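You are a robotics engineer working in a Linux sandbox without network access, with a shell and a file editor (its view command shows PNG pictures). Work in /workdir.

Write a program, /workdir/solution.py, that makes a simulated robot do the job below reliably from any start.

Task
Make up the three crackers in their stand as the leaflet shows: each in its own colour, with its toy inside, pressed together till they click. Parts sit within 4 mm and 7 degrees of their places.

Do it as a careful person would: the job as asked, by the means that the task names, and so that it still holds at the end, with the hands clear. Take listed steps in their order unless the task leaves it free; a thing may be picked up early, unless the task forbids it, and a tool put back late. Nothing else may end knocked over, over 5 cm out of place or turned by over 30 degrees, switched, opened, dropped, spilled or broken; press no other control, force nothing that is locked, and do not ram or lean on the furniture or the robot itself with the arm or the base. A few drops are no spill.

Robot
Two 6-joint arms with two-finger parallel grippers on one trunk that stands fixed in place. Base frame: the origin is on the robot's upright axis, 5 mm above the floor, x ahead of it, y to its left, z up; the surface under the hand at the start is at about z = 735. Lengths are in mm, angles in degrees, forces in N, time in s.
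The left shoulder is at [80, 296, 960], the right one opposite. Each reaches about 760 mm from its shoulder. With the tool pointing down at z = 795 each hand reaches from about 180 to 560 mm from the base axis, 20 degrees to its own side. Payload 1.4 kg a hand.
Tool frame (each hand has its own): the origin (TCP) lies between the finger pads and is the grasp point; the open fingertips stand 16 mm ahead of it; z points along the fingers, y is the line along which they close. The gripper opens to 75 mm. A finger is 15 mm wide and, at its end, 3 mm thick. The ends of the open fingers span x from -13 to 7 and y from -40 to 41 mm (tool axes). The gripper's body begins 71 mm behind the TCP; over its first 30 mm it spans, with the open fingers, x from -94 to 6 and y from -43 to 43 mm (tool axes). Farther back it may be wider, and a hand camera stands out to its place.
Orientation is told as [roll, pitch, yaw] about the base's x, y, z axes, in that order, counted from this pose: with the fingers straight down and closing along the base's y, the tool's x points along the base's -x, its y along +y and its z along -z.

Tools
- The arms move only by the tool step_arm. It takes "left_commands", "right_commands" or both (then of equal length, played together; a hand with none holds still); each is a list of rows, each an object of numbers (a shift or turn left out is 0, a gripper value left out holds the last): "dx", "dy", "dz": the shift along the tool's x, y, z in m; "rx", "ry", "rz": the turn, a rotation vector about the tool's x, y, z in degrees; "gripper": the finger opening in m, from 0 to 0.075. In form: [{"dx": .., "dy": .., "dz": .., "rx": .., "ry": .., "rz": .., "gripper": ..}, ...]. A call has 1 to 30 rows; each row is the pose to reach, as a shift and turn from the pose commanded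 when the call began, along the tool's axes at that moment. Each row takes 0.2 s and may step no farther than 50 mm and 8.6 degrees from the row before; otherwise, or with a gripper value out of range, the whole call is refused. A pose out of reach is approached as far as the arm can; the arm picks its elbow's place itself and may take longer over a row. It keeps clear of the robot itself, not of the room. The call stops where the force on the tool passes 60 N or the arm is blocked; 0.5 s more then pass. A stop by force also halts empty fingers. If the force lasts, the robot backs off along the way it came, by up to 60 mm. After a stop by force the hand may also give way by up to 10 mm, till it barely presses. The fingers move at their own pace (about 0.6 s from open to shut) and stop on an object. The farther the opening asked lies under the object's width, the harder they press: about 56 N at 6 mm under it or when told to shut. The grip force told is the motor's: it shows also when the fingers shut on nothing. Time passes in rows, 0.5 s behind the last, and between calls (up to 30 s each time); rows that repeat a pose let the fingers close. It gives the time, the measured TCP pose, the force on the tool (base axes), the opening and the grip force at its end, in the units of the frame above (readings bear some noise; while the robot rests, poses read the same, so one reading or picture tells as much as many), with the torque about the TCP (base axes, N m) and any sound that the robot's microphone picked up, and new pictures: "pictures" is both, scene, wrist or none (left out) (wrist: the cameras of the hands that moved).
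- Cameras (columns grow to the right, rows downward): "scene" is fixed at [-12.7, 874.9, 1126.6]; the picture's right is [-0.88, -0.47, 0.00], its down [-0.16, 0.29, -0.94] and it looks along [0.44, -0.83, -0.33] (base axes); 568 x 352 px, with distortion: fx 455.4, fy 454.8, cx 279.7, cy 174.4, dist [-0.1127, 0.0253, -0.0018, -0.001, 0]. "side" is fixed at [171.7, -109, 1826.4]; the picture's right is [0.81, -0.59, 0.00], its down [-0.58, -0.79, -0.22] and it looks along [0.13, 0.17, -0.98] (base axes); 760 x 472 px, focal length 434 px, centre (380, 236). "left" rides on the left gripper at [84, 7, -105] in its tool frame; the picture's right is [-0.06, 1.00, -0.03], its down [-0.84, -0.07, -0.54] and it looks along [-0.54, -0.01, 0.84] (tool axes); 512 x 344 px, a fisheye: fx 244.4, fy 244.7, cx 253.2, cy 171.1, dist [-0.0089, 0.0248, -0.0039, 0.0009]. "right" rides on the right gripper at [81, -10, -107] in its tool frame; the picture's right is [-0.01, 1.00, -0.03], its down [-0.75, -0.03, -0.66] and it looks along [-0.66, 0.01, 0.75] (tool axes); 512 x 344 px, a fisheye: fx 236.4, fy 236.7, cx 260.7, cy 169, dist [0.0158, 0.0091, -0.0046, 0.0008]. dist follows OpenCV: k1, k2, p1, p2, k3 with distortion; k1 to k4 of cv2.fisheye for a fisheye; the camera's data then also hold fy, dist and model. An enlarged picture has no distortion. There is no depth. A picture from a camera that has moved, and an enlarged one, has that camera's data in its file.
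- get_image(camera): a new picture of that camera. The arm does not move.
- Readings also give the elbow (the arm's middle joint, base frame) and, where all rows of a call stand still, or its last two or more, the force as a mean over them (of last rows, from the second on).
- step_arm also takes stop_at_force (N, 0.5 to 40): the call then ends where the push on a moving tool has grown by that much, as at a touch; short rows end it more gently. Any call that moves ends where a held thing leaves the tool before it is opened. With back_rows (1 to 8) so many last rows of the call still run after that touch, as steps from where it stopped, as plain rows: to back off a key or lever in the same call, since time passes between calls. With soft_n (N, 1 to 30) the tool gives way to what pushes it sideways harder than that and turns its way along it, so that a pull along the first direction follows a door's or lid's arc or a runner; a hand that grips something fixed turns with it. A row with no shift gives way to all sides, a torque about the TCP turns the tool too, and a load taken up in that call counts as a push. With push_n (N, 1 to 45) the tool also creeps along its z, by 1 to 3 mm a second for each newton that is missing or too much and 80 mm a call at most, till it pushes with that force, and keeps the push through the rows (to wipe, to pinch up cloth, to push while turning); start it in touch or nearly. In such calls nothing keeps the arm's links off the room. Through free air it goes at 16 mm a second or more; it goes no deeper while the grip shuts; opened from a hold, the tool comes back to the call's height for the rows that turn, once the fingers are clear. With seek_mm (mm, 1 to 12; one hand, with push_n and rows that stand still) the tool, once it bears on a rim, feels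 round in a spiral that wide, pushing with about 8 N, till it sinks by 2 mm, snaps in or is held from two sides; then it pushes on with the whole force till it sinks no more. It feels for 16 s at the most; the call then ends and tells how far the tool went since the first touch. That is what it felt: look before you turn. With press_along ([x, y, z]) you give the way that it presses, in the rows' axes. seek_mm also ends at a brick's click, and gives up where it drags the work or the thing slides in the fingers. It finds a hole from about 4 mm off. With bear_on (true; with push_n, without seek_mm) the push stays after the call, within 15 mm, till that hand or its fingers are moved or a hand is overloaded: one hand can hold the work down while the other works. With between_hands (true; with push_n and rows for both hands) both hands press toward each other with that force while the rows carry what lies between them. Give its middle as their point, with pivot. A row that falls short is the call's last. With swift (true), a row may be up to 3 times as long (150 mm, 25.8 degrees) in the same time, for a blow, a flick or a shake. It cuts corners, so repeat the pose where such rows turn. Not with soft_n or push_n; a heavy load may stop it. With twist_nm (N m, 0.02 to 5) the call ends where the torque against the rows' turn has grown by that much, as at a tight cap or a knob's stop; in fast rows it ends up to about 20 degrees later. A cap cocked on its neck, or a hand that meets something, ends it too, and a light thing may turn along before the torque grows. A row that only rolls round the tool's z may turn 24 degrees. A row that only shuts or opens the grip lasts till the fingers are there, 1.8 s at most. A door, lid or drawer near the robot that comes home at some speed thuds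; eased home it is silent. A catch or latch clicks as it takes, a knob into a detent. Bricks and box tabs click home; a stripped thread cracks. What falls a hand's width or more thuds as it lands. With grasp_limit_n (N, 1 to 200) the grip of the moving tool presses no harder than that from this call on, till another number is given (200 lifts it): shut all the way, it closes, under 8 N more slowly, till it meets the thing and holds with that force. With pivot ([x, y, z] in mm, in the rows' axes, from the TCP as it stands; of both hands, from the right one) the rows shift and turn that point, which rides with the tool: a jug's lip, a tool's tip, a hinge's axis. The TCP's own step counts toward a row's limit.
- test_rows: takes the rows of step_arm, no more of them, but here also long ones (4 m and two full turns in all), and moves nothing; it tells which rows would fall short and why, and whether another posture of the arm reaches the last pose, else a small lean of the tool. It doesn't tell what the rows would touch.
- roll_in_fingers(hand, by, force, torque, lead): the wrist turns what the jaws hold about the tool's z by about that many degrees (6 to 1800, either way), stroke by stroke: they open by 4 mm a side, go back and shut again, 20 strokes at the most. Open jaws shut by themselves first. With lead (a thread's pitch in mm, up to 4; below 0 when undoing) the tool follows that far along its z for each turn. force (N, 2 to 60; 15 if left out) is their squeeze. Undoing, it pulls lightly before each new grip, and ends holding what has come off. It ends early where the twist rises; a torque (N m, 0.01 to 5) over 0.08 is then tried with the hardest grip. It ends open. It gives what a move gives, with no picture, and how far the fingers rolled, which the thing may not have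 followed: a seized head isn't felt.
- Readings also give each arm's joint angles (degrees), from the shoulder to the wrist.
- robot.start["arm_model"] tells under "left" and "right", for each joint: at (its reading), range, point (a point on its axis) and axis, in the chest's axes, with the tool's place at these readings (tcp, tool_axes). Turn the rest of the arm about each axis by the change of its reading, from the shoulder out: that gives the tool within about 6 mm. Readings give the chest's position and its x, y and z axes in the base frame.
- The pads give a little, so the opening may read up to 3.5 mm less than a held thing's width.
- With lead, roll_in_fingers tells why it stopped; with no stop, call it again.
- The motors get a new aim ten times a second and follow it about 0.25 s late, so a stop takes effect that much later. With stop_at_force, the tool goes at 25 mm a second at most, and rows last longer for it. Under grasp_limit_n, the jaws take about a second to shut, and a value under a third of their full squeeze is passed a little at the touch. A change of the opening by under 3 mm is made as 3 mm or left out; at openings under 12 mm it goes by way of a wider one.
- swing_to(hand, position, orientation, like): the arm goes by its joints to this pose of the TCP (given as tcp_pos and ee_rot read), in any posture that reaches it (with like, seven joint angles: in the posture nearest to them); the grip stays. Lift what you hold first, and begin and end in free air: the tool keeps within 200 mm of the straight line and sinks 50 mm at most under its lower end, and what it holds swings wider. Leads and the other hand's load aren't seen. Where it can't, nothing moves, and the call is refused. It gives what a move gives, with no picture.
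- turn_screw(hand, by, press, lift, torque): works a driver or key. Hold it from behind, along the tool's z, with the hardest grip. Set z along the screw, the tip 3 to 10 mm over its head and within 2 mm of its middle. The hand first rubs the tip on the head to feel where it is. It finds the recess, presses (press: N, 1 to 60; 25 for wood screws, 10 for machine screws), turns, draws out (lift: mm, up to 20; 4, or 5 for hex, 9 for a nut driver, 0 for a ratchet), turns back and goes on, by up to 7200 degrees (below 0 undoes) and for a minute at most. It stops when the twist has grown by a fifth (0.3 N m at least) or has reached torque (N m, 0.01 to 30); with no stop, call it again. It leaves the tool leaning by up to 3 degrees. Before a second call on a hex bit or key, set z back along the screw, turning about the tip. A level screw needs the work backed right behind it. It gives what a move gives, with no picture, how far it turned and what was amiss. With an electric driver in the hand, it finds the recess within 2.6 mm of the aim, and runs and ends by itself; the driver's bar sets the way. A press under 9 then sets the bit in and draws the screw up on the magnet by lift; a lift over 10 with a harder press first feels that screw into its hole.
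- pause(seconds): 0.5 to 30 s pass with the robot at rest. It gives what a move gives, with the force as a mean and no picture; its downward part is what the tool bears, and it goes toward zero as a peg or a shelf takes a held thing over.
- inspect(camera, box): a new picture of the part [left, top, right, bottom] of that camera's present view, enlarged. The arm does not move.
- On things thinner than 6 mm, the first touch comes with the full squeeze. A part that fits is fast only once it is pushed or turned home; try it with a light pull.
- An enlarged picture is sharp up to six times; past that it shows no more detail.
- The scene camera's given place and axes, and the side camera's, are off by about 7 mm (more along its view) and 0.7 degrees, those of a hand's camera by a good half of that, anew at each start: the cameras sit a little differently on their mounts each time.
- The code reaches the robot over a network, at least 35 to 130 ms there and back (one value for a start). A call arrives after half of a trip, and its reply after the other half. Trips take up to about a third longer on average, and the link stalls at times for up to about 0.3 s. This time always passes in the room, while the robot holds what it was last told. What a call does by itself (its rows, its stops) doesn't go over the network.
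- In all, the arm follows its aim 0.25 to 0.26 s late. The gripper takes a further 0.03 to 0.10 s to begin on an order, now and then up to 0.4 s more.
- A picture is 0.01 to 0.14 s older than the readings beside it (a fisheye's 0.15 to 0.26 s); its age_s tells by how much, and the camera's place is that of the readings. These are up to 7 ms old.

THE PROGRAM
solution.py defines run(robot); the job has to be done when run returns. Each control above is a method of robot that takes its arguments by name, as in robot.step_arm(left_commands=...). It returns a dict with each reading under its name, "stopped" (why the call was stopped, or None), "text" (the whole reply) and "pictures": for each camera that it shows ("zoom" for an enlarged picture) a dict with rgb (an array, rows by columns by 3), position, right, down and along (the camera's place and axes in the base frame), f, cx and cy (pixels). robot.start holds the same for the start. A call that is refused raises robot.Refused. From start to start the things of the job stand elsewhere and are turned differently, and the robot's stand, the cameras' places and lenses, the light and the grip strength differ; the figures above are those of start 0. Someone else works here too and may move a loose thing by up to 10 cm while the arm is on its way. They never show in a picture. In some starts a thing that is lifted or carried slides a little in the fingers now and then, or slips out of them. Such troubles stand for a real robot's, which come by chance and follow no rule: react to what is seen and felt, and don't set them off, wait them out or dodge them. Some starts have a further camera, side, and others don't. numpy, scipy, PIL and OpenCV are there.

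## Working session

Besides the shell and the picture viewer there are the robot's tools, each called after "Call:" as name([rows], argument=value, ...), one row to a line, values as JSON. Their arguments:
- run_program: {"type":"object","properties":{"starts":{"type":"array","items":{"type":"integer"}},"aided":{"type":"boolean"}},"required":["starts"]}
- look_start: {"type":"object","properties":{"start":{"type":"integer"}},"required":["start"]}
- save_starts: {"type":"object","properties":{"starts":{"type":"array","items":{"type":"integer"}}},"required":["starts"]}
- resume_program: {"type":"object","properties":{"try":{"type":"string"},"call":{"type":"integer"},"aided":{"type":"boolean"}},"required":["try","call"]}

Start 0 reads:
t: 0.0
left_tcp_pos: [360.1, 238.2, 966.3]
left_ee_rot: [-0.4, -0.4, -0.1]
left_wrist_force: [0.5, 0.8, 0.3]
left_torque: [-0.01, -0.01, -0.01]
left_finger_gap: 74.9
left_gripper_force: 0.0
left_joint angles: [10.0, 16.6, 0.0, 88.5, 74.4, 89.6, 9.9]
left_elbow: [154.1, 282.9, 1213.0]
right_tcp_pos: [299.9, -404.7, 1005.3]
right_ee_rot: [-0.6, 0.0, -0.2]
right_wrist_force: [-0.3, -1.0, 0.1]
right_torque: [-0.01, 0.02, 0.01]
right_finger_gap: 74.9
right_gripper_force: 0.1
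right_joint angles: [-20.0, 6.7, 0.0, 91.9, 81.3, 90.6, -19.7]
right_elbow: [108.1, -316.9, 1221.9]
chest position: [0.1, 0.1, 960.0]
chest axes: [[1.0, 0.0, 0.0], [0.0, 1.0, 0.0], [0.0, 0.0, 1.0]]
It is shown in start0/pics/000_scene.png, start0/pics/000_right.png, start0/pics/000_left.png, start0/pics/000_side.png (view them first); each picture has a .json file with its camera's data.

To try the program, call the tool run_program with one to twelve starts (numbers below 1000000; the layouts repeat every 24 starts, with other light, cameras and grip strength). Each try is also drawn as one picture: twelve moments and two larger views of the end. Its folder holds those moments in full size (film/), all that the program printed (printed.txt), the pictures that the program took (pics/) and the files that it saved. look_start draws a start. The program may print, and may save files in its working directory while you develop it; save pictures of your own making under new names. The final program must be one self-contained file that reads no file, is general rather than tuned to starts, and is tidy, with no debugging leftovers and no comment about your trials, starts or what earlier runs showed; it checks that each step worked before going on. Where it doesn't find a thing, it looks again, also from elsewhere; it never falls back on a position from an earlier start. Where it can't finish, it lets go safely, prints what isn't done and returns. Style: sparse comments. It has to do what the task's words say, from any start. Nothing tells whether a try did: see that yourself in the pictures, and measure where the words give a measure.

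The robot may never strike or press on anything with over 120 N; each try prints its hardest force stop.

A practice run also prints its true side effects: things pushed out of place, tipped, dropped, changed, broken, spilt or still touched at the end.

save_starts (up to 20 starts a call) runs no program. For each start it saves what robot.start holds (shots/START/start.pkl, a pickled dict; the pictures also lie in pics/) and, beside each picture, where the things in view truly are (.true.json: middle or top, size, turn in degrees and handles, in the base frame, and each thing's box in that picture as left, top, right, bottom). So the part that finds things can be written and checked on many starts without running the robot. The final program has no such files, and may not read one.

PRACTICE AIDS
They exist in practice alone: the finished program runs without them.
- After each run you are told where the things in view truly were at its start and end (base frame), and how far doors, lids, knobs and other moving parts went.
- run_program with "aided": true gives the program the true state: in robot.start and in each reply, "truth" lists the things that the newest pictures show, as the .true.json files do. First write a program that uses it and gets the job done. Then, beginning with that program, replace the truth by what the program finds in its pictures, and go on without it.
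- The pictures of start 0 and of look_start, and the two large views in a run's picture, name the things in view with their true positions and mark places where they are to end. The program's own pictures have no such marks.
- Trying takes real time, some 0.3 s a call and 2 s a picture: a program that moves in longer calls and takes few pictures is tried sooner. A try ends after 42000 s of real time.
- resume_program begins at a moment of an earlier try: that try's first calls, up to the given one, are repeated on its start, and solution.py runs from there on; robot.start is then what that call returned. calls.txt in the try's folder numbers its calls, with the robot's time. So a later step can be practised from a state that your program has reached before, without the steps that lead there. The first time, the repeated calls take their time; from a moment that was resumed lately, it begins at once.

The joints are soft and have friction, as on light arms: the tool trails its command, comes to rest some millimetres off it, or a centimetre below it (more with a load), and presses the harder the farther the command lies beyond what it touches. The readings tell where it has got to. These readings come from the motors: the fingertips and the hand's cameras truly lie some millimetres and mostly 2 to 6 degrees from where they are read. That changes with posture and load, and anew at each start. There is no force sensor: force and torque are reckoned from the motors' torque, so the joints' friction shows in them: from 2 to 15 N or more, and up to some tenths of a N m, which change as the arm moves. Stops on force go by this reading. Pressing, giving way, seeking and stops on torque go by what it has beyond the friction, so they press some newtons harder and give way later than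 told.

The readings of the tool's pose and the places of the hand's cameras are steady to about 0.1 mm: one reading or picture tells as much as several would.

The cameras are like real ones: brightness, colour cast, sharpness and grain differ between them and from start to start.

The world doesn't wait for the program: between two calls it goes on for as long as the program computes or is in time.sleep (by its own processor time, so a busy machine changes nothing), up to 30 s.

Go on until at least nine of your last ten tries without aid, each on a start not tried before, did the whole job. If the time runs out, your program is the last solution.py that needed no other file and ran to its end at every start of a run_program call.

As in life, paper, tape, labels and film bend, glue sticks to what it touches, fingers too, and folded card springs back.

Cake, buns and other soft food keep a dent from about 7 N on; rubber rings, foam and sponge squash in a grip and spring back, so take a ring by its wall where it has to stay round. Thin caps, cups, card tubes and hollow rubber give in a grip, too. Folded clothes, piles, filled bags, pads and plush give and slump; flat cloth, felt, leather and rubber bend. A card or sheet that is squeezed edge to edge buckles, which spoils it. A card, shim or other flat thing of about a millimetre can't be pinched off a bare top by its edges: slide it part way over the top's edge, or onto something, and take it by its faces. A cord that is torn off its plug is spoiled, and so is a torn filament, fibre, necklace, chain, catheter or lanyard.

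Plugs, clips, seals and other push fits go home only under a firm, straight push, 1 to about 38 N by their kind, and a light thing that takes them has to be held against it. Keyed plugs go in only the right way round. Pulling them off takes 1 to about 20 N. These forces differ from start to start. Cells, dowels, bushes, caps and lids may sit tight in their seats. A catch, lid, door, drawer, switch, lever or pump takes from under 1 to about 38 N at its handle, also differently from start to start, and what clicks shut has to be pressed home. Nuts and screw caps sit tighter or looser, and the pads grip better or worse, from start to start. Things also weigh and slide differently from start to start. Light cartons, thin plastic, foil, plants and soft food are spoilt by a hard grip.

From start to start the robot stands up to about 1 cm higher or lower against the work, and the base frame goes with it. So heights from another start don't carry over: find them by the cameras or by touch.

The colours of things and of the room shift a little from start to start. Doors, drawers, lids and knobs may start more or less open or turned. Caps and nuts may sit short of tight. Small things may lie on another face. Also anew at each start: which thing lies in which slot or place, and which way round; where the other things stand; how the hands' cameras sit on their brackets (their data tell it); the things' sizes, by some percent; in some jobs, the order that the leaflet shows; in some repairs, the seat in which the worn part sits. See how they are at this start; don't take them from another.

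```bash
cd /workdir; ls -laR . | head -50; cat start0/pics/*.json | head -150; nproc; free -g; python3 -c "import cv2, scipy, numpy; print(cv2.__version__, scipy.__version__, numpy.__version__)"
```

```text
.:
total 16
drwxr-xr-x  4 agent agent 4096 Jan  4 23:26 .
drwxr-xr-x 22 root  root  4096 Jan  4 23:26 ..
drwxr-xr-x  2 agent agent 4096 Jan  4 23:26 pics
drwxr-xr-x  3 agent agent 4096 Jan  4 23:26 start0

./pics:
total 8
drwxr-xr-x 2 agent agent 4096 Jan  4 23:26 .
drwxr-xr-x 4 agent agent 4096 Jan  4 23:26 ..

./start0:
total 12
drwxr-xr-x 3 agent agent 4096 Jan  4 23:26 .
drwxr-xr-x 4 agent agent 4096 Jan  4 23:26 ..
drwxr-xr-x 2 agent agent 4096 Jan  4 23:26 pics

./start0/pics:
total 1452
drwxr-xr-x 2 agent agent   4096 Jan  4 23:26 .
drwxr-xr-x 3 agent agent   4096 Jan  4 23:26 ..
-rw-r--r-- 1 agent agent    273 Jan  1  1970 000_left.json
-rw-r--r-- 1 agent agent 284459 Jan  1  1970 000_left.png
-rw-r--r-- 1 agent agent    272 Jan  1  1970 000_right.json
-rw-r--r-- 1 agent agent 269420 Jan  1  1970 000_right.png
-rw-r--r-- 1 agent agent    275 Jan  1  1970 000_scene.json
-rw-r--r-- 1 agent agent 295377 Jan  1  1970 000_scene.png
-rw-r--r-- 1 agent agent    197 Jan  1  1970 000_side.json
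-rw-r--r-- 1 agent agent 602887 Jan  1  1970 000_side.png
{"position": [276.3, 246.8, 1072.4], "right": [0.0637, 0.9978, 0.0175], "down": [0.8338, -0.063, 0.5486], "along": [0.5485, -0.0203, -0.8359], "f": 244.4, "cx": 253.2, "cy": 171.1, "fy": 244.7, "dist": [-0.0089, 0.0248, -0.0039, 0.0009], "model": "fisheye", "age_s": 0.225}{"position": [218.2, -412.8, 1111.0], "right": [0.0167, 0.9997, 0.013], "down": [0.7521, -0.0212, 0.6588], "along": [0.6588, -0.0012, -0.7523], "f": 236.4, "cx": 260.7, "cy": 169.0, "fy": 236.7, "dist": [0.0158, 0.0091, -0.0046, 0.0008], "model": "fisheye", "age_s": 0.22}{"position": [-12.7, 874.9, 1126.6], "right": [-0.8839, -0.4677, 0.0], "down": [-0.1559, 0.2946, -0.9428], "along": [0.441, -0.8333, -0.3333], "f": 455.4, "cx": 279.7, "cy": 174.4, "fy": 454.8, "dist": [-0.1127, 0.0253, -0.0018, -0.001, 0], "model": "radial", "age_s": 0.096}{"position": [171.7, -109.0, 1826.4], "right": [0.8078, -0.5895, 0.0], "down": [-0.5756, -0.7888, -0.2157], "along": [0.1271, 0.1742, -0.9765], "f": 433.8, "cx": 380.0, "cy": 236.0, "age_s": 0.105}2
               total        used        free      shared  buff/cache   available
Mem:               3           0           3           0           0           3
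Swap:              0           0           0
4.12.0 1.16.1 2.3.5
```

View /workdir/start0/pics/000_scene.png

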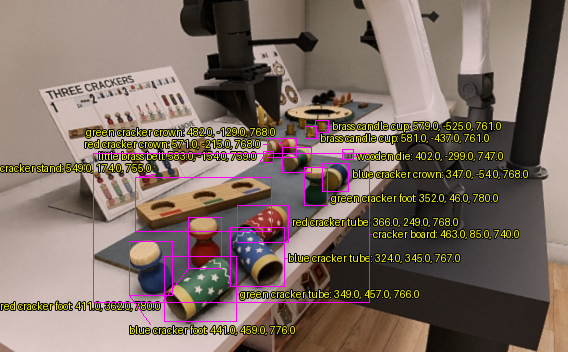

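View /workdir/start0/pics/000_right.png

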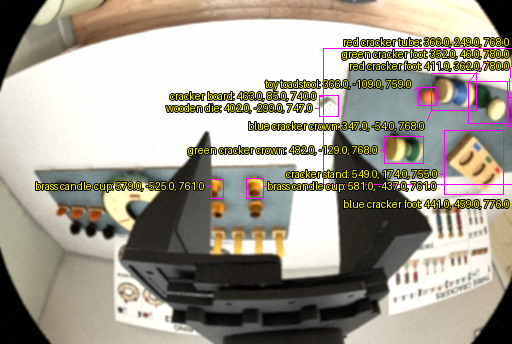

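View /workdir/start0/pics/000_left.png

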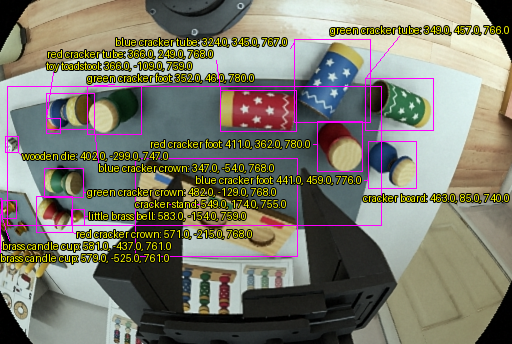

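View /workdir/start0/pics/000_side.png

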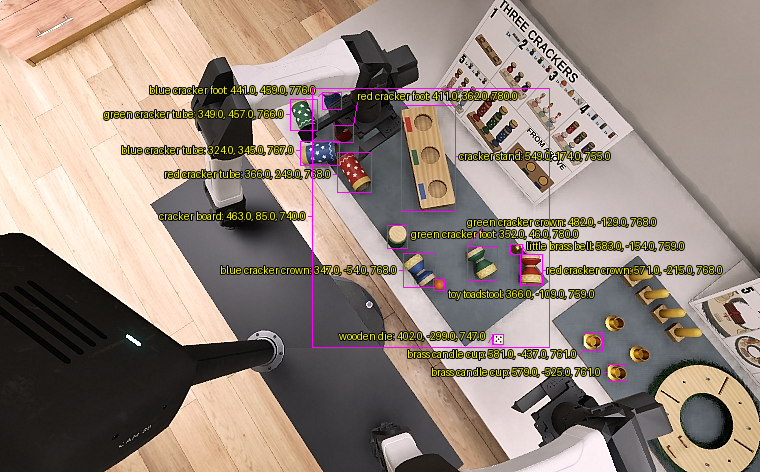

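Call:
save_starts(starts=[0,1,2,3,4,5,6,7,8,9,10,11])

```text
shots/0: start.pkl, pics/000_scene.true.json, pics/000_right.true.json, pics/000_left.true.json, pics/000_side.true.json
shots/1: start.pkl, pics/000_scene.true.json, pics/000_right.true.json, pics/000_left.true.json, pics/000_side.true.json
shots/2: start.pkl, pics/000_scene.true.json, pics/000_right.true.json, pics/000_left.true.json, pics/000_side.true.json
shots/3: start.pkl, pics/000_scene.true.json, pics/000_right.true.json, pics/000_left.true.json, pics/000_side.true.json
shots/4: start.pkl, pics/000_scene.true.json, pics/000_right.true.json, pics/000_left.true.json, pics/000_side.true.json
shots/5: start.pkl, pics/000_scene.true.json, pics/000_right.true.json, pics/000_left.true.json, pics/000_side.true.json
shots/6: start.pkl, pics/000_scene.true.json, pics/000_right.true.json, pics/000_left.true.json, pics/000_side.true.json
shots/7: start.pkl, pics/000_scene.true.json, pics/000_right.true.json, pics/000_left.true.json, pics/000_side.true.json
shots/8: start.pkl, pics/000_scene.true.json, pics/000_right.true.json, pics/000_left.true.json, pics/000_side.true.json
shots/9: start.pkl, pics/000_scene.true.json, pics/000_right.true.json, pics/000_left.true.json, pics/000_side.true.json
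shots/10: start.pkl, pics/000_scene.true.json, pics/000_right.true.json, pics/000_left.true.json, pics/000_side.true.json
shots/11: start.pkl, pics/000_scene.true.json, pics/000_right.true.json, pics/000_left.true.json, pics/000_side.true.json
```

```bash
cd /workdir; ls shots/0 shots/0/pics; cat shots/0/pics/000_side.true.json; python3 -c "
import pickle
d=pickle.load(open('shots/0/start.pkl','rb'))
for k,v in d.items():
    if k=='pictures':
        for c,p in v.items(): print(c,{a:(b if a!='rgb' else b.shape) for a,b in p.items()})
    else: print(k,':',v)
"
```

```text
shots/0:
pics
start.pkl

shots/0/pics:
000_left.json
000_left.png
000_left.true.json
000_right.json
000_right.png
000_right.true.json
000_scene.json
000_scene.png
000_scene.true.json
000_side.json
000_side.png
000_side.true.json
{"time_s": 0.0, "things": [{"name": "cracker stand", "centre": [549.0, 174.0, 755.0], "size": [279.0, 90.0, 21.0], "yaw": -116.0, "tilt": 0, "foot_top_z": [744.0, 766.0], "box": [401, 105, 455, 211]}, {"name": "red cracker foot", "centre": [411.0, 362.0, 780.0], "size": [48.0, 48.0, 71.0], "yaw": -139.0, "tilt": 0, "foot_top_z": [744.0, 815.0], "box": [333, 125, 353, 142]}, {"name": "wooden die", "centre": [402.0, -299.0, 747.0], "size": [23.0, 23.0, 23.0], "yaw": 138.0, "tilt": 0, "foot_top_z": [735.0, 758.0], "box": [492, 334, 503, 344]}, {"name": "green cracker foot", "centre": [352.0, 46.0, 780.0], "size": [48.0, 48.0, 71.0], "yaw": 146.0, "tilt": 0, "foot_top_z": [744.0, 815.0], "box": [387, 225, 407, 248]}, {"name": "little brass bell", "centre": [583.0, -154.0, 759.0], "size": [27.0, 27.0, 30.0], "yaw": -86.0, "tilt": 0, "foot_top_z": [744.0, 774.0], "box": [510, 244, 522, 254]}, {"name": "blue cracker foot", "centre": [441.0, 459.0, 776.0], "size": [48.0, 48.0, 71.0],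 "yaw": 128.0, "tilt": 15, "foot_top_z": [733.0, 819.0], "box": [322, 92, 341, 109]}, {"name": "toy toadstool", "centre": [366.0, -109.0, 759.0], "size": [27.0, 27.0, 29.0], "yaw": 127.0, "tilt": 0, "foot_top_z": [744.0, 773.0], "box": [433, 279, 444, 290]}, {"name": "red cracker tube", "centre": [366.0, 249.0, 768.0], "size": [48.0, 47.0, 91.0], "yaw": -4.0, "tilt": 90, "foot_top_z": [744.0, 791.0], "box": [337, 152, 371, 192]}, {"name": "red cracker crown", "centre": [571.0, -215.0, 768.0], "size": [48.0, 48.0, 71.0], "yaw": 142.0, "tilt": 90, "foot_top_z": [736.0, 801.0], "box": [520, 254, 542, 285]}, {"name": "green cracker tube", "centre": [349.0, 457.0, 766.0], "size": [48.0, 47.0, 91.0], "yaw": 167.0, "tilt": 98, "foot_top_z": [735.0, 796.0], "box": [290, 99, 317, 130]}, {"name": "green cracker crown", "centre": [482.0, -129.0, 768.0], "size": [48.0, 48.0, 71.0], "yaw": -9.0, "tilt": 90, "foot_top_z": [741.0, 796.0], "box": [467, 246, 497, 280]}, {"name": "blue cracker tube", "centre": [324.0, 345.0, 767.0], "size": [48.0, 47.0, 91.0], "yaw": -120.0, "tilt": 101, "foot_top_z": [733.0, 801.0], "box": [300, 141, 339, 165]}, {"name": "blue cracker crown", "centre": [347.0, -54.0, 768.0], "size": [48.0, 48.0, 71.0], "yaw": 177.0, "tilt": 90, "foot_top_z": [741.0, 796.0], "box": [403, 253, 435, 287]}, {"name": "cracker board", "centre": [463.0, 85.0, 740.0], "size": [707.0, 270.0, 9.0], "yaw": -90.0, "tilt": 0, "foot_top_z": [735.0, 744.0], "box": [312, 88, 549, 347]}, {"name": "brass candle cup", "centre": [581.0, -437.0, 761.0], "size": [39.0, 39.0, 33.0], "yaw": -93.0, "tilt": 0, "foot_top_z": [744.0, 777.0], "box": [583, 333, 602, 350]}, {"name": "brass candle cup", "centre": [579.0, -525.0, 761.0], "size": [39.0, 39.0, 33.0], "yaw": -93.0, "tilt": 0, "foot_top_z":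 [744.0, 777.0], "box": [607, 364, 627, 381]}]}stopped : None
text : t: 0.0
left_tcp_pos: [360.1, 238.2, 966.3]
left_ee_rot: [-0.4, -0.4, -0.1]
left_wrist_force: [0.5, 0.8, 0.3]
left_torque: [-0.01, -0.01, -0.01]
left_finger_gap: 74.9
left_gripper_force: 0.0
left_joint angles: [10.0, 16.6, 0.0, 88.5, 74.4, 89.6, 9.9]
left_elbow: [154.1, 282.9, 1213.0]
right_tcp_pos: [299.9, -404.7, 1005.3]
right_ee_rot: [-0.6, 0.0, -0.2]
right_wrist_force: [-0.3, -1.0, 0.1]
right_torque: [-0.01, 0.02, 0.01]
right_finger_gap: 74.9
right_gripper_force: 0.1
right_joint angles: [-20.0, 6.7, 0.0, 91.9, 81.3, 90.6, -19.7]
right_elbow: [108.1, -316.9, 1221.9]
chest position: [0.1, 0.1, 960.0]
chest axes: [[1.0, 0.0, 0.0], [0.0, 1.0, 0.0], [0.0, 0.0, 1.0]]
t : 0.0
left_tcp_pos : [360.1, 238.2, 966.3]
left_ee_rot : [-0.4, -0.4, -0.1]
left_wrist_force : [0.5, 0.8, 0.3]
left_torque : [-0.01, -0.01, -0.01]
left_finger_gap : 74.9
left_gripper_force : 0.0
left_joint angles : [10.0, 16.6, 0.0, 88.5, 74.4, 89.6, 9.9]
left_elbow : [154.1, 282.9, 1213.0]
right_tcp_pos : [299.9, -404.7, 1005.3]
right_ee_rot : [-0.6, 0.0, -0.2]
right_wrist_force : [-0.3, -1.0, 0.1]
right_torque : [-0.01, 0.02, 0.01]
right_finger_gap : 74.9
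right_gripper_force : 0.1
right_joint angles : [-20.0, 6.7, 0.0, 91.9, 81.3, 90.6, -19.7]
right_elbow : [108.1, -316.9, 1221.9]
chest position : [0.1, 0.1, 960.0]
chest axes : [[1.0, 0.0, 0.0], [0.0, 1.0, 0.0], [0.0, 0.0, 1.0]]
scene {'position': array([ -12.7,  874.9, 1126.6]), 'right': array([-0.8839, -0.4677,  0.    ]), 'down': array([-0.1559,  0.2946, -0.9428]), 'along': array([ 0.441 , -0.8333, -0.3333]), 'f': 455.4, 'cx': 279.7, 'cy': 174.4, 'fy': 454.8, 'dist': array([-0.1127,  0.0253, -0.0018, -0.001 ,  0.    ]), 'model': 'radial', 'age_s': 0.096, 'rgb': (352, 568, 3)}
right {'position': array([ 218.2, -412.8, 1111. ]), 'right': array([0.0167, 0.9997, 0.013 ]), 'down': array([ 0.7521, -0.0212,  0.6588]), 'along': array([ 0.6588, -0.0012, -0.7523]), 'f': 236.4, 'cx': 260.7, 'cy': 169.0, 'fy': 236.7, 'dist': array([ 0.0158,  0.0091, -0.0046,  0.0008]), 'model': 'fisheye', 'age_s': 0.22, 'rgb': (344, 512, 3)}
left {'position': array([ 276.3,  246.8, 1072.4]), 'right': array([0.0637, 0.9978, 0.0175]), 'down': array([ 0.8338, -0.063 ,  0.5486]), 'along': array([ 0.5485, -0.0203, -0.8359]), 'f': 244.4, 'cx': 253.2, 'cy': 171.1, 'fy': 244.7, 'dist': array([-0.0089,  0.0248, -0.0039,  0.0009]), 'model': 'fisheye', 'age_s': 0.225, 'rgb': (344, 512, 3)}
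side {'position': array([ 171.7, -109. , 1826.4]), 'right': array([ 0.8078, -0.5895,  0.    ]), 'down': array([-0.5756, -0.7888, -0.2157]), 'along': array([ 0.1271,  0.1742, -0.9765]), 'f': 433.8, 'cx': 380.0, 'cy': 236.0, 'age_s': 0.105, 'rgb': (472, 760, 3)}
arm_model : {'left': {'at': [10.02, 16.61, 0.0, 88.52, 74.39, 89.64, 9.93], 'range': [[-148.0, 173.0], [-88.0, 118.0], [0.0, 0.0], [2.0, 175.0], [-88.0, 88.0], [2.0, 178.0], [-118.0, 118.0]], 'point': [[60.0, 300.0, -40.9], [79.7, 296.5, 0.0], [79.7, 296.5, 0.0], [154.0, 283.4, 253.0], [402.3, 239.5, 247.0], [441.8, 232.5, 173.3], [403.2, 239.1, 137.7]], 'axis': [[0.0, 0.0, -1.0], [0.174, 0.9848, 0.0], [0.0, 0.0, 0.0], [0.174, 0.9848, 0.0], [0.174, 0.9848, 0.0], [0.9847, -0.174, 0.0084], [-0.0072, 0.0077, 0.9999]], 'slides': [False, False, False, False, False, False, False], 'tcp': [360.1, 238.2, 6.4], 'tool_axes': [[-1.0, 0.0015, -0.0072], [0.0016, 1.0, -0.0077], [0.0072, -0.0077, -0.9999]]}, 'right': {'at': [-19.97, 6.67, 0.0, 91.86, 81.31, 90.57, -19.74], 'range': [[-148.0, 173.0], [-88.0, 118.0], [0.0, 0.0], [2.0, 175.0], [-88.0, 88.0], [2.0, 178.0], [-118.0, 118.0]], 'point': [[60.0, -300.0, -40.9], [78.8, -306.8, 0.0], [78.8, -306.8, 0.0], [107.6, -317.3, 262.2], [343.7, -403.1, 285.2], [381.0, -416.6, 211.3], [343.9, -403.5, 175.9]], 'axis': [[0.0, 0.0, 1.0], [0.3415, 0.9399, 0.0], [0.0, 0.0, 0.0], [0.3415, 0.9399, 0.0], [0.3415, 0.9399, 0.0], [-0.9399, 0.3415, -0.0028], [-0.0008, -0.0104, -0.9999]], 'slides': [False, False, False, False, False, False, False], 'tcp': [299.8, -404.7, 45.0], 'tool_axes': [[-1.0, 0.004, 0.0008], [0.004, 0.9999, -0.0104], [-0.0008, -0.0104, -0.9999]]}}
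```

Call:
save_starts(starts=[12,13,14,15,16,17,18,19,20,21,22,23,24,25,26,27])

```text
start 12: the simulator could not run this start; take another
shots/13: start.pkl, pics/000_scene.true.json, pics/000_right.true.json, pics/000_left.true.json, pics/000_side.true.json
shots/14: start.pkl, pics/000_scene.true.json, pics/000_right.true.json, pics/000_left.true.json, pics/000_side.true.json
shots/15: start.pkl, pics/000_scene.true.json, pics/000_right.true.json, pics/000_left.true.json, pics/000_side.true.json
shots/16: start.pkl, pics/000_scene.true.json, pics/000_right.true.json, pics/000_left.true.json, pics/000_side.true.json
shots/17: start.pkl, pics/000_scene.true.json, pics/000_right.true.json, pics/000_left.true.json, pics/000_side.true.json
shots/18: start.pkl, pics/000_scene.true.json, pics/000_right.true.json, pics/000_left.true.json, pics/000_side.true.json
shots/19: start.pkl, pics/000_scene.true.json, pics/000_right.true.json, pics/000_left.true.json, pics/000_side.true.json
shots/20: start.pkl, pics/000_scene.true.json, pics/000_right.true.json, pics/000_left.true.json, pics/000_side.true.json
shots/21: start.pkl, pics/000_scene.true.json, pics/000_right.true.json, pics/000_left.true.json, pics/000_side.true.json
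shots/22: start.pkl, pics/000_scene.true.json, pics/000_right.true.json, pics/000_left.true.json, pics/000_side.true.json
shots/23: start.pkl, pics/000_scene.true.json, pics/000_right.true.json, pics/000_left.true.json, pics/000_side.true.json
shots/24: start.pkl, pics/000_scene.true.json, pics/000_right.true.json, pics/000_left.true.json, pics/000_side.true.json
shots/25: start.pkl, pics/000_scene.true.json, pics/000_right.true.json, pics/000_left.true.json, pics/000_side.true.json
shots/26: start.pkl, pics/000_scene.true.json, pics/000_right.true.json, pics/000_left.true.json, pics/000_side.true.json
shots/27: start.pkl, pics/000_scene.true.json, pics/000_right.true.json, pics/000_left.true.json, pics/000_side.true.json
```

```bash
cd /workdir; mkdir -p dev view; cat > dev/mont.py <<'E'
import sys,pickle,cv2,numpy as np,os
def mont(ims,cols,labels=None):
    h=max(i.shape[0] for i in ims); w=max(i.shape[1] for i in ims)
    rows=(len(ims)+cols-1)//cols
    M=np.zeros((rows*h,cols*w,3),np.uint8)
    for k,i in enumerate(ims):
        r,c=divmod(k,cols); M[r*h:r*h+i.shape[0],c*w:c*w+i.shape[1]]=i
        if labels: cv2.putText(M,str(labels[k]),(c*w+4,r*h+18),0,0.6,(0,255,255),2)
    return M
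if __name__=='__main__':
    cam=sys.argv[1]; cols=int(sys.argv[2]); ims=[];L=[]
    for s in sys.argv[3:]:
        p=f'shots/{s}/pics/000_{cam}.png'
        if os.path.exists(p): ims.append(cv2.imread(p));L.append(s)
    cv2.imwrite('view/m.png',mont(ims,cols,L))
E
python3 dev/mont.py side 2 0 1 2 3 4 5; cp view/m.png view/m1.png;  python3 dev/mont.py scene 3 0 1 2 3 4 5 6 7 8 9 10 11; cp view/m.png view/m2.png
python3 - <<'E'
import json,glob,pickle
for s in range(28):
    try: d=pickle.load(open(f'/workdir/shots/{s}/start.pkl','rb'))
    except: continue
    T={}
    for f in glob.glob(f'/workdir/shots/{s}/pics/*.true.json'):
        for t in json.load(open(f))['things']: T[t['name']]=t
    print(s,d['left_tcp_pos'],d['right_tcp_pos'],list(d['pictures']),d['pictures']['scene']['position'], d['pictures'].get('side',{}).get('position'))
    if s<5:
      for n in sorted(T): t=T[n];print('    ',n,t['centre'],t['size'],t['yaw'],t['tilt'])
E
```

```text
0 [360.1, 238.2, 966.3] [299.9, -404.7, 1005.3] ['scene', 'right', 'left', 'side'] [ -12.7  874.9 1126.6] [ 171.7 -109.  1826.4]
     blue cracker crown [347.0, -54.0, 768.0] [48.0, 48.0, 71.0] 177.0 90
     blue cracker foot [441.0, 459.0, 776.0] [48.0, 48.0, 71.0] 128.0 15
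     blue cracker tube [324.0, 345.0, 767.0] [48.0, 47.0, 91.0] -120.0 101
     brass candle cup [579.0, -525.0, 761.0] [39.0, 39.0, 33.0] -93.0 0
     cracker board [463.0, 85.0, 740.0] [707.0, 270.0, 9.0] -90.0 0
     cracker stand [549.0, 174.0, 755.0] [279.0, 90.0, 21.0] -116.0 0
     green cracker crown [482.0, -129.0, 768.0] [48.0, 48.0, 71.0] -9.0 90
     green cracker foot [352.0, 46.0, 780.0] [48.0, 48.0, 71.0] 146.0 0
     green cracker tube [349.0, 457.0, 766.0] [48.0, 47.0, 91.0] 167.0 98
     little brass bell [583.0, -154.0, 759.0] [27.0, 27.0, 30.0] -86.0 0
     red cracker crown [571.0, -215.0, 768.0] [48.0, 48.0, 71.0] 142.0 90
     red cracker foot [411.0, 362.0, 780.0] [48.0, 48.0, 71.0] -139.0 0
     red cracker tube [366.0, 249.0, 768.0] [48.0, 47.0, 91.0] -4.0 90
     toy toadstool [366.0, -109.0, 759.0] [27.0, 27.0, 29.0] 127.0 0
     wooden die [402.0, -299.0, 747.0] [23.0, 23.0, 23.0] 138.0 0
1 [293.1, 158.9, 973.2] [317.4, -99.0, 973.2] ['scene', 'right', 'left', 'side'] [   57.1 -1120.3  1300. ] [ 153.7 -203.1 2161.4]
     blue cracker crown [563.0, -251.0, 773.0] [43.0, 43.0, 63.0] -26.0 90
     blue cracker foot [553.0, 300.0, 783.0] [43.0, 43.0, 63.0] -69.0 0
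     blue cracker tube [518.0, 421.0, 764.0] [43.0, 42.0, 81.0] -102.0 90
     cracker board [465.0, 37.0, 747.0] [710.0, 276.0, 9.0] -96.0 0
     cracker stand [474.0, 64.0, 761.0] [247.0, 80.0, 19.0] -118.0 0
     green cracker crown [398.0, -241.0, 773.0] [43.0, 43.0, 63.0] 68.0 90
     green cracker foot [369.0, 146.0, 783.0] [43.0, 43.0, 63.0] 99.0 0
     green cracker tube [588.0, 379.0, 773.0] [43.0, 42.0, 81.0] 133.0 90
     little brass bell [501.0, -159.0, 765.0] [24.0, 24.0, 27.0] -3.0 0
     red cracker crown [540.0, -177.0, 773.0] [43.0, 43.0, 63.0] -48.0 90
     red cracker foot [592.0, 62.0, 783.0] [43.0, 43.0, 63.0] -142.0 0
     red cracker tube [484.0, 332.0, 773.0] [43.0, 42.0, 81.0] -174.0 90
     toy toadstool [370.0, -292.0, 765.0] [24.0, 24.0, 26.0] -137.0 0
     wooden die [474.0, -276.0, 762.0] [20.0, 20.0, 20.0] 38.0 0
2 [304.6, 133.4, 1004.5] [336.8, -203.9, 971.9] ['scene', 'right', 'left', 'side'] [  76.2  799.6 1130.5] [ 705.4  158.5 2095.8]
     blue cracker crown [513.0, -268.0, 773.0] [44.0, 44.0, 64.0] -2.0 90
     blue cracker foot [508.0, 122.0, 783.0] [44.0, 44.0, 64.0] -118.0 0
     blue cracker tube [255.0, 159.0, 772.0] [44.0, 43.0, 83.0] -6.0 90
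     brass candle cup [462.0, -476.0, 761.0] [39.0, 39.0, 33.0] -37.0 44
     cracker board [395.0, 4.0, 747.0] [748.0, 275.0, 9.0] -85.0 0
     cracker stand [409.0, -60.0, 761.0] [252.0, 82.0, 19.0] 172.0 0
     green cracker crown [435.0, -210.0, 773.0] [44.0, 44.0, 64.0] 6.0 90
     green cracker foot [468.0, 366.0, 783.0] [44.0, 44.0, 64.0] 113.0 0
     green cracker tube [335.0, 20.0, 772.0] [44.0, 43.0, 83.0] 72.0 90
     little brass bell [469.0, -344.0, 765.0] [24.0, 24.0, 27.0] 102.0 0
     red cracker crown [352.0, -375.0, 769.0] [44.0, 44.0, 64.0] -85.0 101
     red cracker foot [392.0, 178.0, 783.0] [44.0, 44.0, 64.0] 166.0 0
     red cracker tube [273.0, 242.0, 772.0] [44.0, 43.0, 83.0] 94.0 90
     toy toadstool [329.0, -209.0, 764.0] [24.0, 24.0, 26.0] 36.0 0
     wooden die [370.0, -149.0, 761.0] [20.0, 20.0, 20.0] -8.0 0
3 [322.5, 91.1, 965.6] [284.8, -173.5, 992.3] ['scene', 'right', 'left', 'side'] [ -16.1  776.2 1303.9] [ 445.6  -79.7 2194.6]
     blue cracker crown [443.0, -296.0, 767.0] [48.0, 48.0, 71.0] 64.0 91
     blue cracker foot [482.0, 87.0, 778.0] [48.0, 48.0, 71.0] -60.0 0
     blue cracker tube [379.0, 213.0, 766.0] [48.0, 47.0, 91.0] 153.0 90
     cracker board [349.0, -7.0, 738.0] [735.0, 271.0, 8.0] -95.0 0
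     cracker leaflet [676.0, 1.0, 867.0] [420.0, 193.0, 265.0] -95.0 0
     cracker stand [364.0, -49.0, 753.0] [280.0, 90.0, 22.0] -168.0 0
     green cracker crown [437.0, -396.0, 763.0] [48.0, 48.0, 71.0] -16.0 99
     green cracker foot [240.0, 255.0, 778.0] [48.0, 48.0, 71.0] -180.0 0
     green cracker tube [509.0, 290.0, 766.0] [48.0, 47.0, 91.0] 19.0 90
     little brass bell [442.0, -214.0, 758.0] [27.0, 27.0, 30.0] -4.0 0
     red cracker crown [352.0, -211.0, 767.0] [48.0, 48.0, 71.0] 46.0 90
     red cracker foot [389.0, 323.0, 778.0] [48.0, 48.0, 71.0] -178.0 0
     red cracker tube [278.0, 76.0, 766.0] [48.0, 47.0, 91.0] 132.0 90
     toy toadstool [345.0, -341.0, 757.0] [27.0, 27.0, 29.0] -106.0 0
     wooden die [212.0, -346.0, 754.0] [23.0, 23.0, 23.0] -130.0 0
4 [303.4, 143.1, 969.8] [293.7, -157.6, 970.0] ['scene', 'right', 'left', 'side'] [  85.2 -862.3 1197.9] [ 191.9   76.7 1834.9]
     blue cracker crown [561.0, -363.0, 762.0] [47.0, 47.0, 69.0] -82.0 90
     blue cracker foot [309.0, 274.0, 782.0] [47.0, 47.0, 69.0] 136.0 0
     blue cracker tube [345.0, 332.0, 771.0] [47.0, 46.0, 89.0] -99.0 90
     cracker board [451.0, 45.0, 743.0] [714.0, 269.0, 9.0] -84.0 0
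     cracker leaflet [725.0, 111.0, 872.0] [420.0, 193.0, 265.0] -84.0 0
     cracker stand [397.0, -14.0, 758.0] [273.0, 88.0, 21.0] 32.0 0
     green cracker crown [487.0, -389.0, 762.0] [47.0, 47.0, 69.0] -83.0 90
     green cracker foot [277.0, 127.0, 774.0] [47.0, 47.0, 69.0] -136.0 0
     green cracker tube [521.0, 239.0, 771.0] [47.0, 46.0, 89.0] 70.0 90
     little brass bell [426.0, -149.0, 762.0] [26.0, 26.0, 29.0] -87.0 0
     red cracker crown [451.0, -225.0, 771.0] [47.0, 47.0, 69.0] -114.0 90
     red cracker foot [553.0, 147.0, 782.0] [47.0, 47.0, 69.0] -71.0 0
     red cracker tube [605.0, 357.0, 763.0] [47.0, 46.0, 89.0] 148.0 90
     toy toadstool [586.0, -213.0, 762.0] [26.0, 26.0, 28.0] -69.0 0
     wooden die [474.0, -134.0, 759.0] [22.0, 22.0, 22.0] 171.0 0
5 [314.3, 117.3, 976.6] [333.6, -255.2, 1019.0] ['scene', 'right', 'left', 'side'] [-109.5 -741.3 1158.9] [ 294.8  190.7 1783.5]
6 [323.7, 226.1, 969.5] [262.4, -72.0, 971.3] ['scene', 'right', 'left', 'side'] [ 163.  -736.9 1108.2] [ 518.1  262.3 1768.1]
7 [280.8, 183.0, 999.1] [288.8, -424.8, 964.9] ['scene', 'right', 'left', 'side'] [ -96.5  855.8 1151.8] [ 183.2  -21.8 1852.3]
8 [310.4, 279.7, 961.2] [323.7, -82.7, 962.2] ['scene', 'right', 'left', 'side'] [  195.3 -1111.4  1283.4] [ 738.1   71.2 1781. ]
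9 [305.7, 129.9, 971.6] [297.5, -142.6, 970.9] ['scene', 'right', 'left', 'side'] [ 164.9 -795.7 1229.3] [ 7.8520e+02 -5.0000e-01  2.0867e+03]
10 [318.1, 105.3, 975.8] [299.5, -144.4, 1026.9] ['scene', 'right', 'left', 'side'] [ 259.4  820.7 1174.8] [ 577.    -4.3 1791.5]
11 [313.4, 357.9, 975.8] [273.2, -382.8, 998.1] ['scene', 'right', 'left', 'side'] [  104.1 -1003.6  1093.8] [ 128.1  209.3 1805.8]
13 [303.8, 139.4, 970.6] [277.9, -443.2, 1024.9] ['scene', 'right', 'left', 'side'] [ 209.2  849.5 1256. ] [ 433.7  210.7 1815.1]
14 [311.4, 117.2, 969.9] [302.5, -138.3, 969.4] ['scene', 'right', 'left', 'side'] [ 294.6  729.2 1155.4] [ 523.5 -164.9 1800.8]
15 [253.7, 104.6, 1009.1] [250.9, -479.3, 1014.8] ['scene', 'right', 'left', 'side'] [  51.4  776.1 1171.1] [   4.1 -167.6 1763.4]
16 [299.2, 143.5, 978.1] [310.1, -119.0, 977.7] ['scene', 'right', 'left', 'side'] [  17.2  853.1 1136.8] [ 529.2  -43.1 2148.2]
17 [283.5, 175.1, 1017.1] [288.3, -423.6, 959.9] ['scene', 'right', 'left', 'side'] [ 219.8 1044.8 1242.5] [-151.2  -60.8 2177.4]
18 [270.7, 40.2, 962.8] [222.0, -505.2, 963.4] ['scene', 'right', 'left', 'side'] [  350.6 -1001.6  1073.2] [ 307.3   83.1 1778.6]
19 [261.8, 73.8, 980.6] [279.9, -182.0, 1019.4] ['scene', 'right', 'left', 'side'] [  98.3 -846.3 1232.5] [ 560.7 -213.4 1769.1]
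20 [266.6, 55.6, 964.5] [314.1, -237.5, 963.0] ['scene', 'right', 'left', 'side'] [   3.6  699.2 1180.4] [ 601.7 -400.9 2119.3]
21 [299.2, 399.5, 974.0] [305.9, -248.3, 1003.4] ['scene', 'right', 'left', 'side'] [  48.1  843.1 1116.1] [ -39.   143.2 2188. ]
22 [295.8, 407.5, 960.0] [290.1, -266.0, 961.0] ['scene', 'right', 'left', 'side'] [  663.2 -1135.9  1430.3] [  90.5  190.3 1791.4]
23 [254.3, 96.8, 1020.1] [341.3, -199.3, 975.5] ['scene', 'right', 'left', 'side'] [ 136.6 -835.7 1308.7] [ 591.3   69.1 1871.4]
24 [315.0, 274.3, 965.9] [298.9, -404.0, 963.4] ['scene', 'right', 'left', 'side'] [ -92.1  797.9 1227.6] [ 102.4  286.8 2161. ]
25 [303.7, 140.5, 1006.8] [268.0, -453.4, 970.5] ['scene', 'right', 'left', 'side'] [ -49.3  772.7 1123.2] [ 509.4 -117.2 1850.5]
26 [307.2, 127.9, 972.7] [334.4, -208.3, 972.0] ['scene', 'right', 'left', 'side'] [ 419.2  784.3 1289.1] [-105.9  120.4 2074.1]
27 [307.4, 133.9, 965.1] [300.4, -144.1, 993.7] ['scene', 'right', 'left', 'side'] [ 220.7  861.2 1198.7] [ 585.6   75.4 1793.6]
```

View /workdir/view/m1.png

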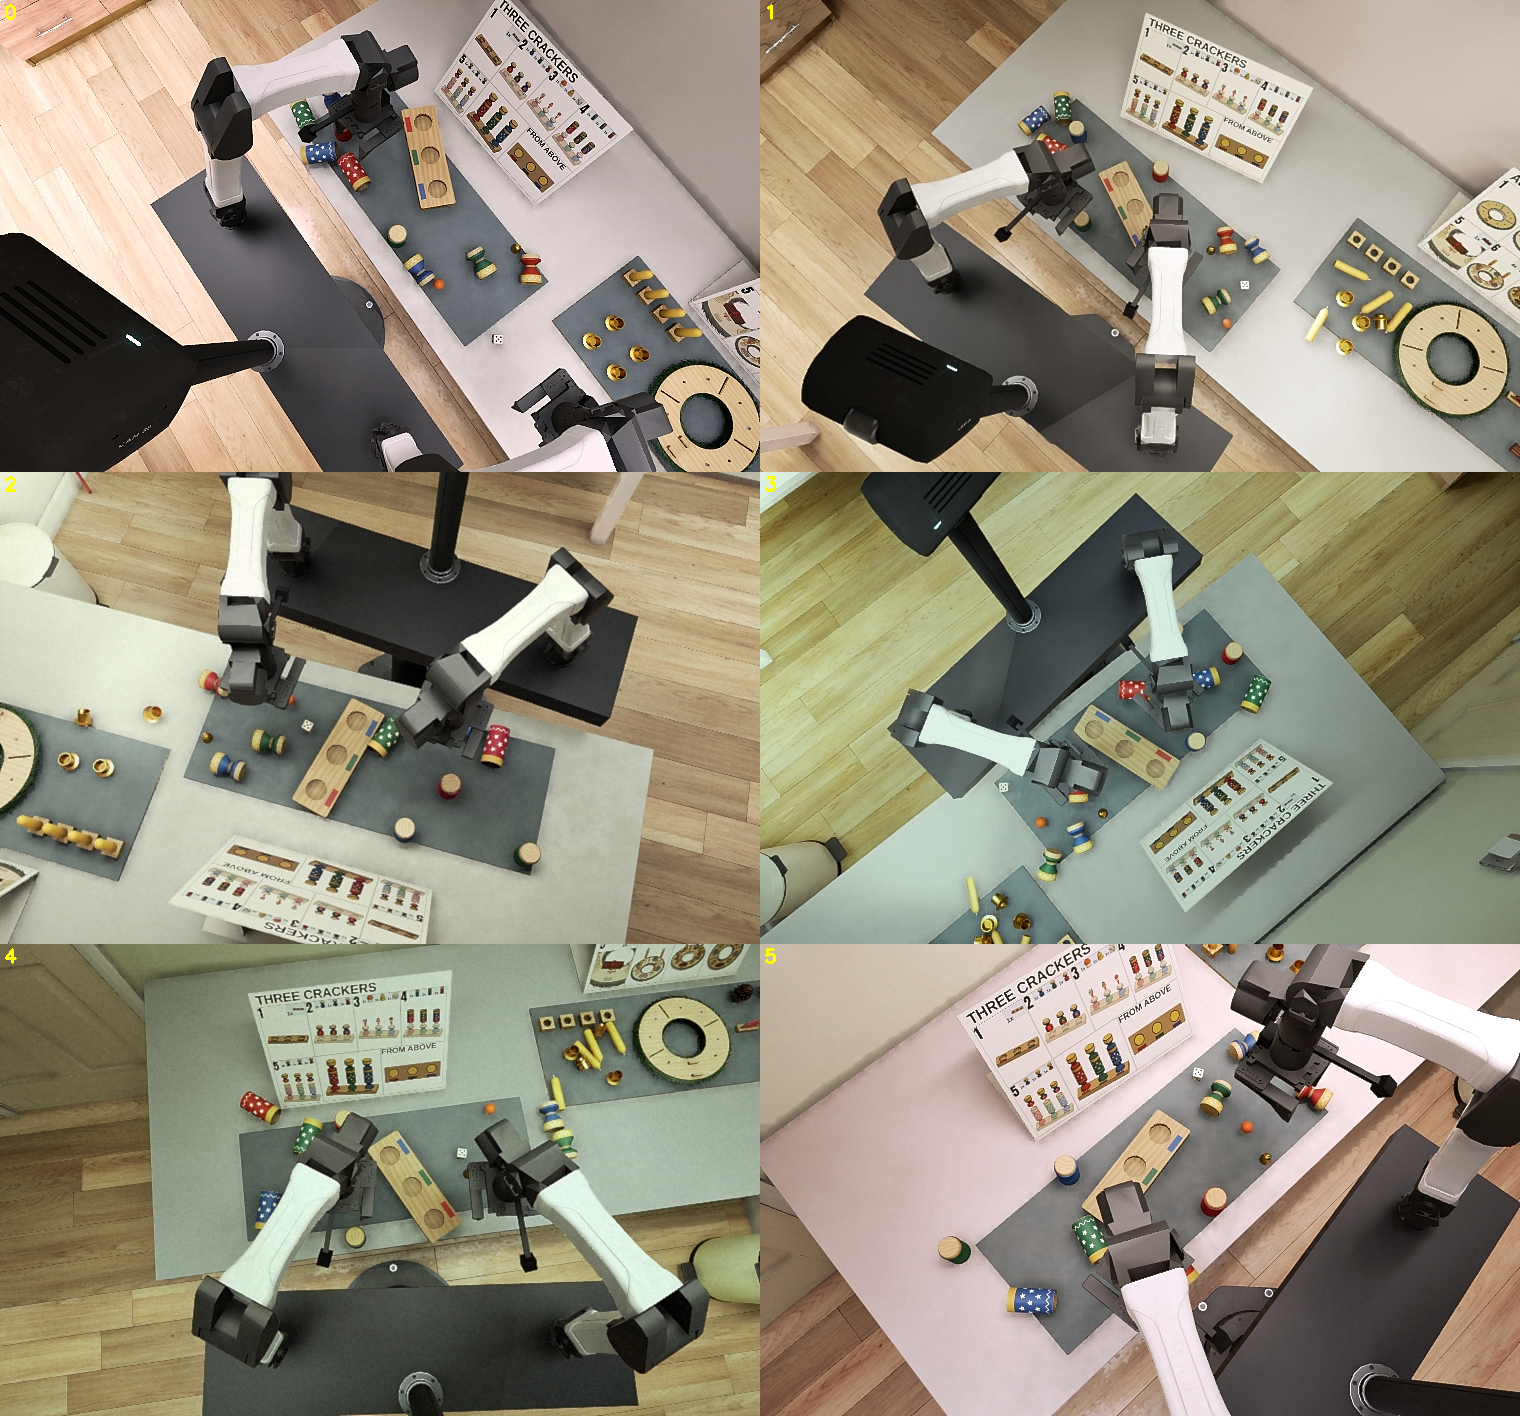

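View /workdir/view/m2.png

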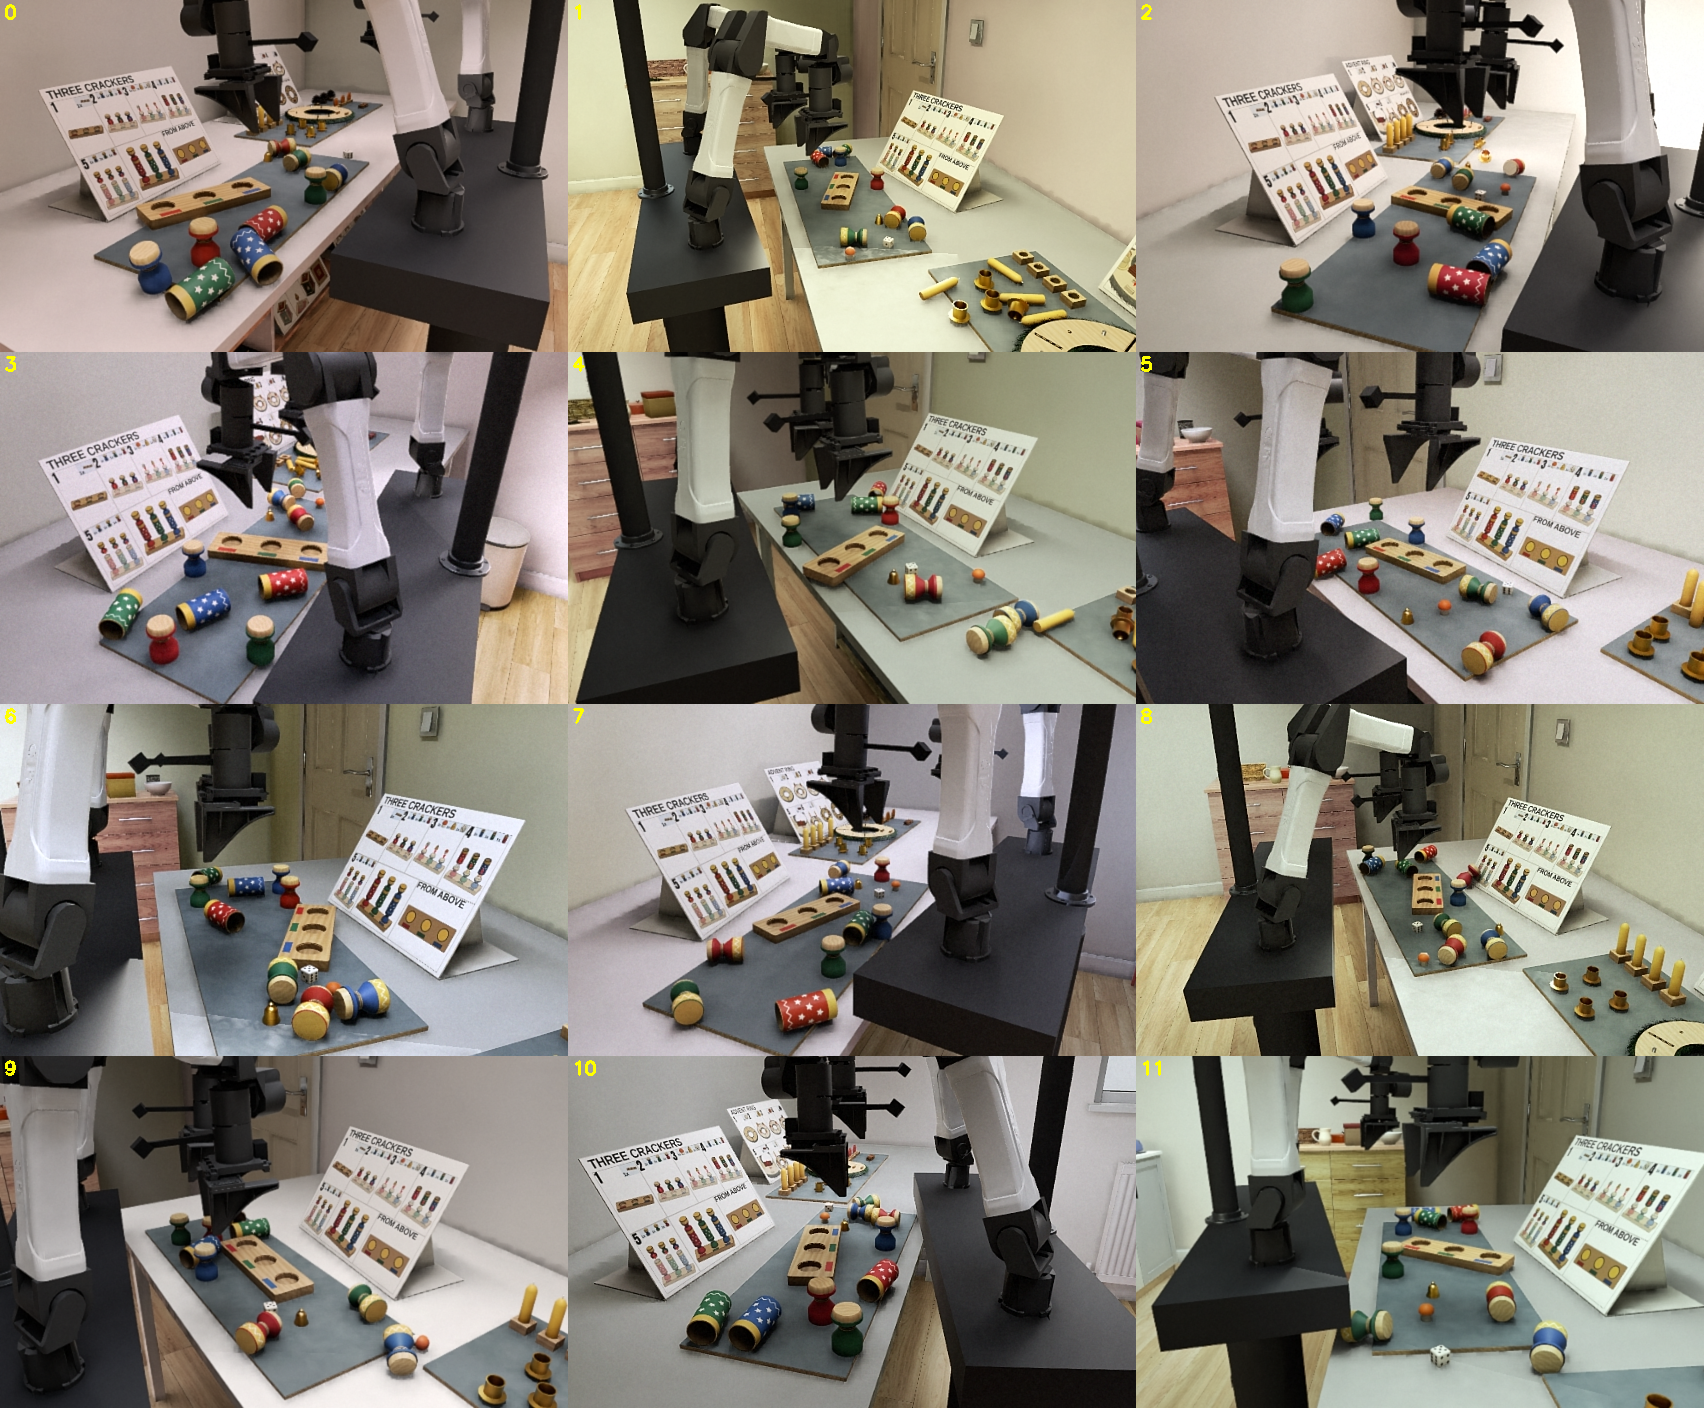

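```bash
cd /workdir; cat > solution.py <<'E'
import numpy as np, pickle
from PIL import Image
def run(robot):
    def ins(cam,box,name):
        r=robot.inspect(camera=cam,box=box)
        p=r['pictures']['zoom']
        print(name,p['rgb'].shape,{k:v for k,v in p.items() if k!='rgb'}, r.get('t'))
        print(r['text'][:600])
        Image.fromarray(p['rgb']).save(name+'.png')
    ins('side',[235,15,465,175],'leaf')
    ins('side',[255,55,355,115],'leaf1')
    ins('side',[350,40,455,105],'leaf2')
    ins('side',[270,100,385,165],'leaf3')
    ins('scene',[320,55,480,210],'leaf4')
    ins('scene',[380,80,460,140],'leaf5')
    ins('scene',[200,120,340,210],'parts1')
    ins('scene',[300,195,440,275],'parts2')
    print(robot.start.get('truth'))
    print([a for a in dir(robot)])
E
```

```text
(no output)
```

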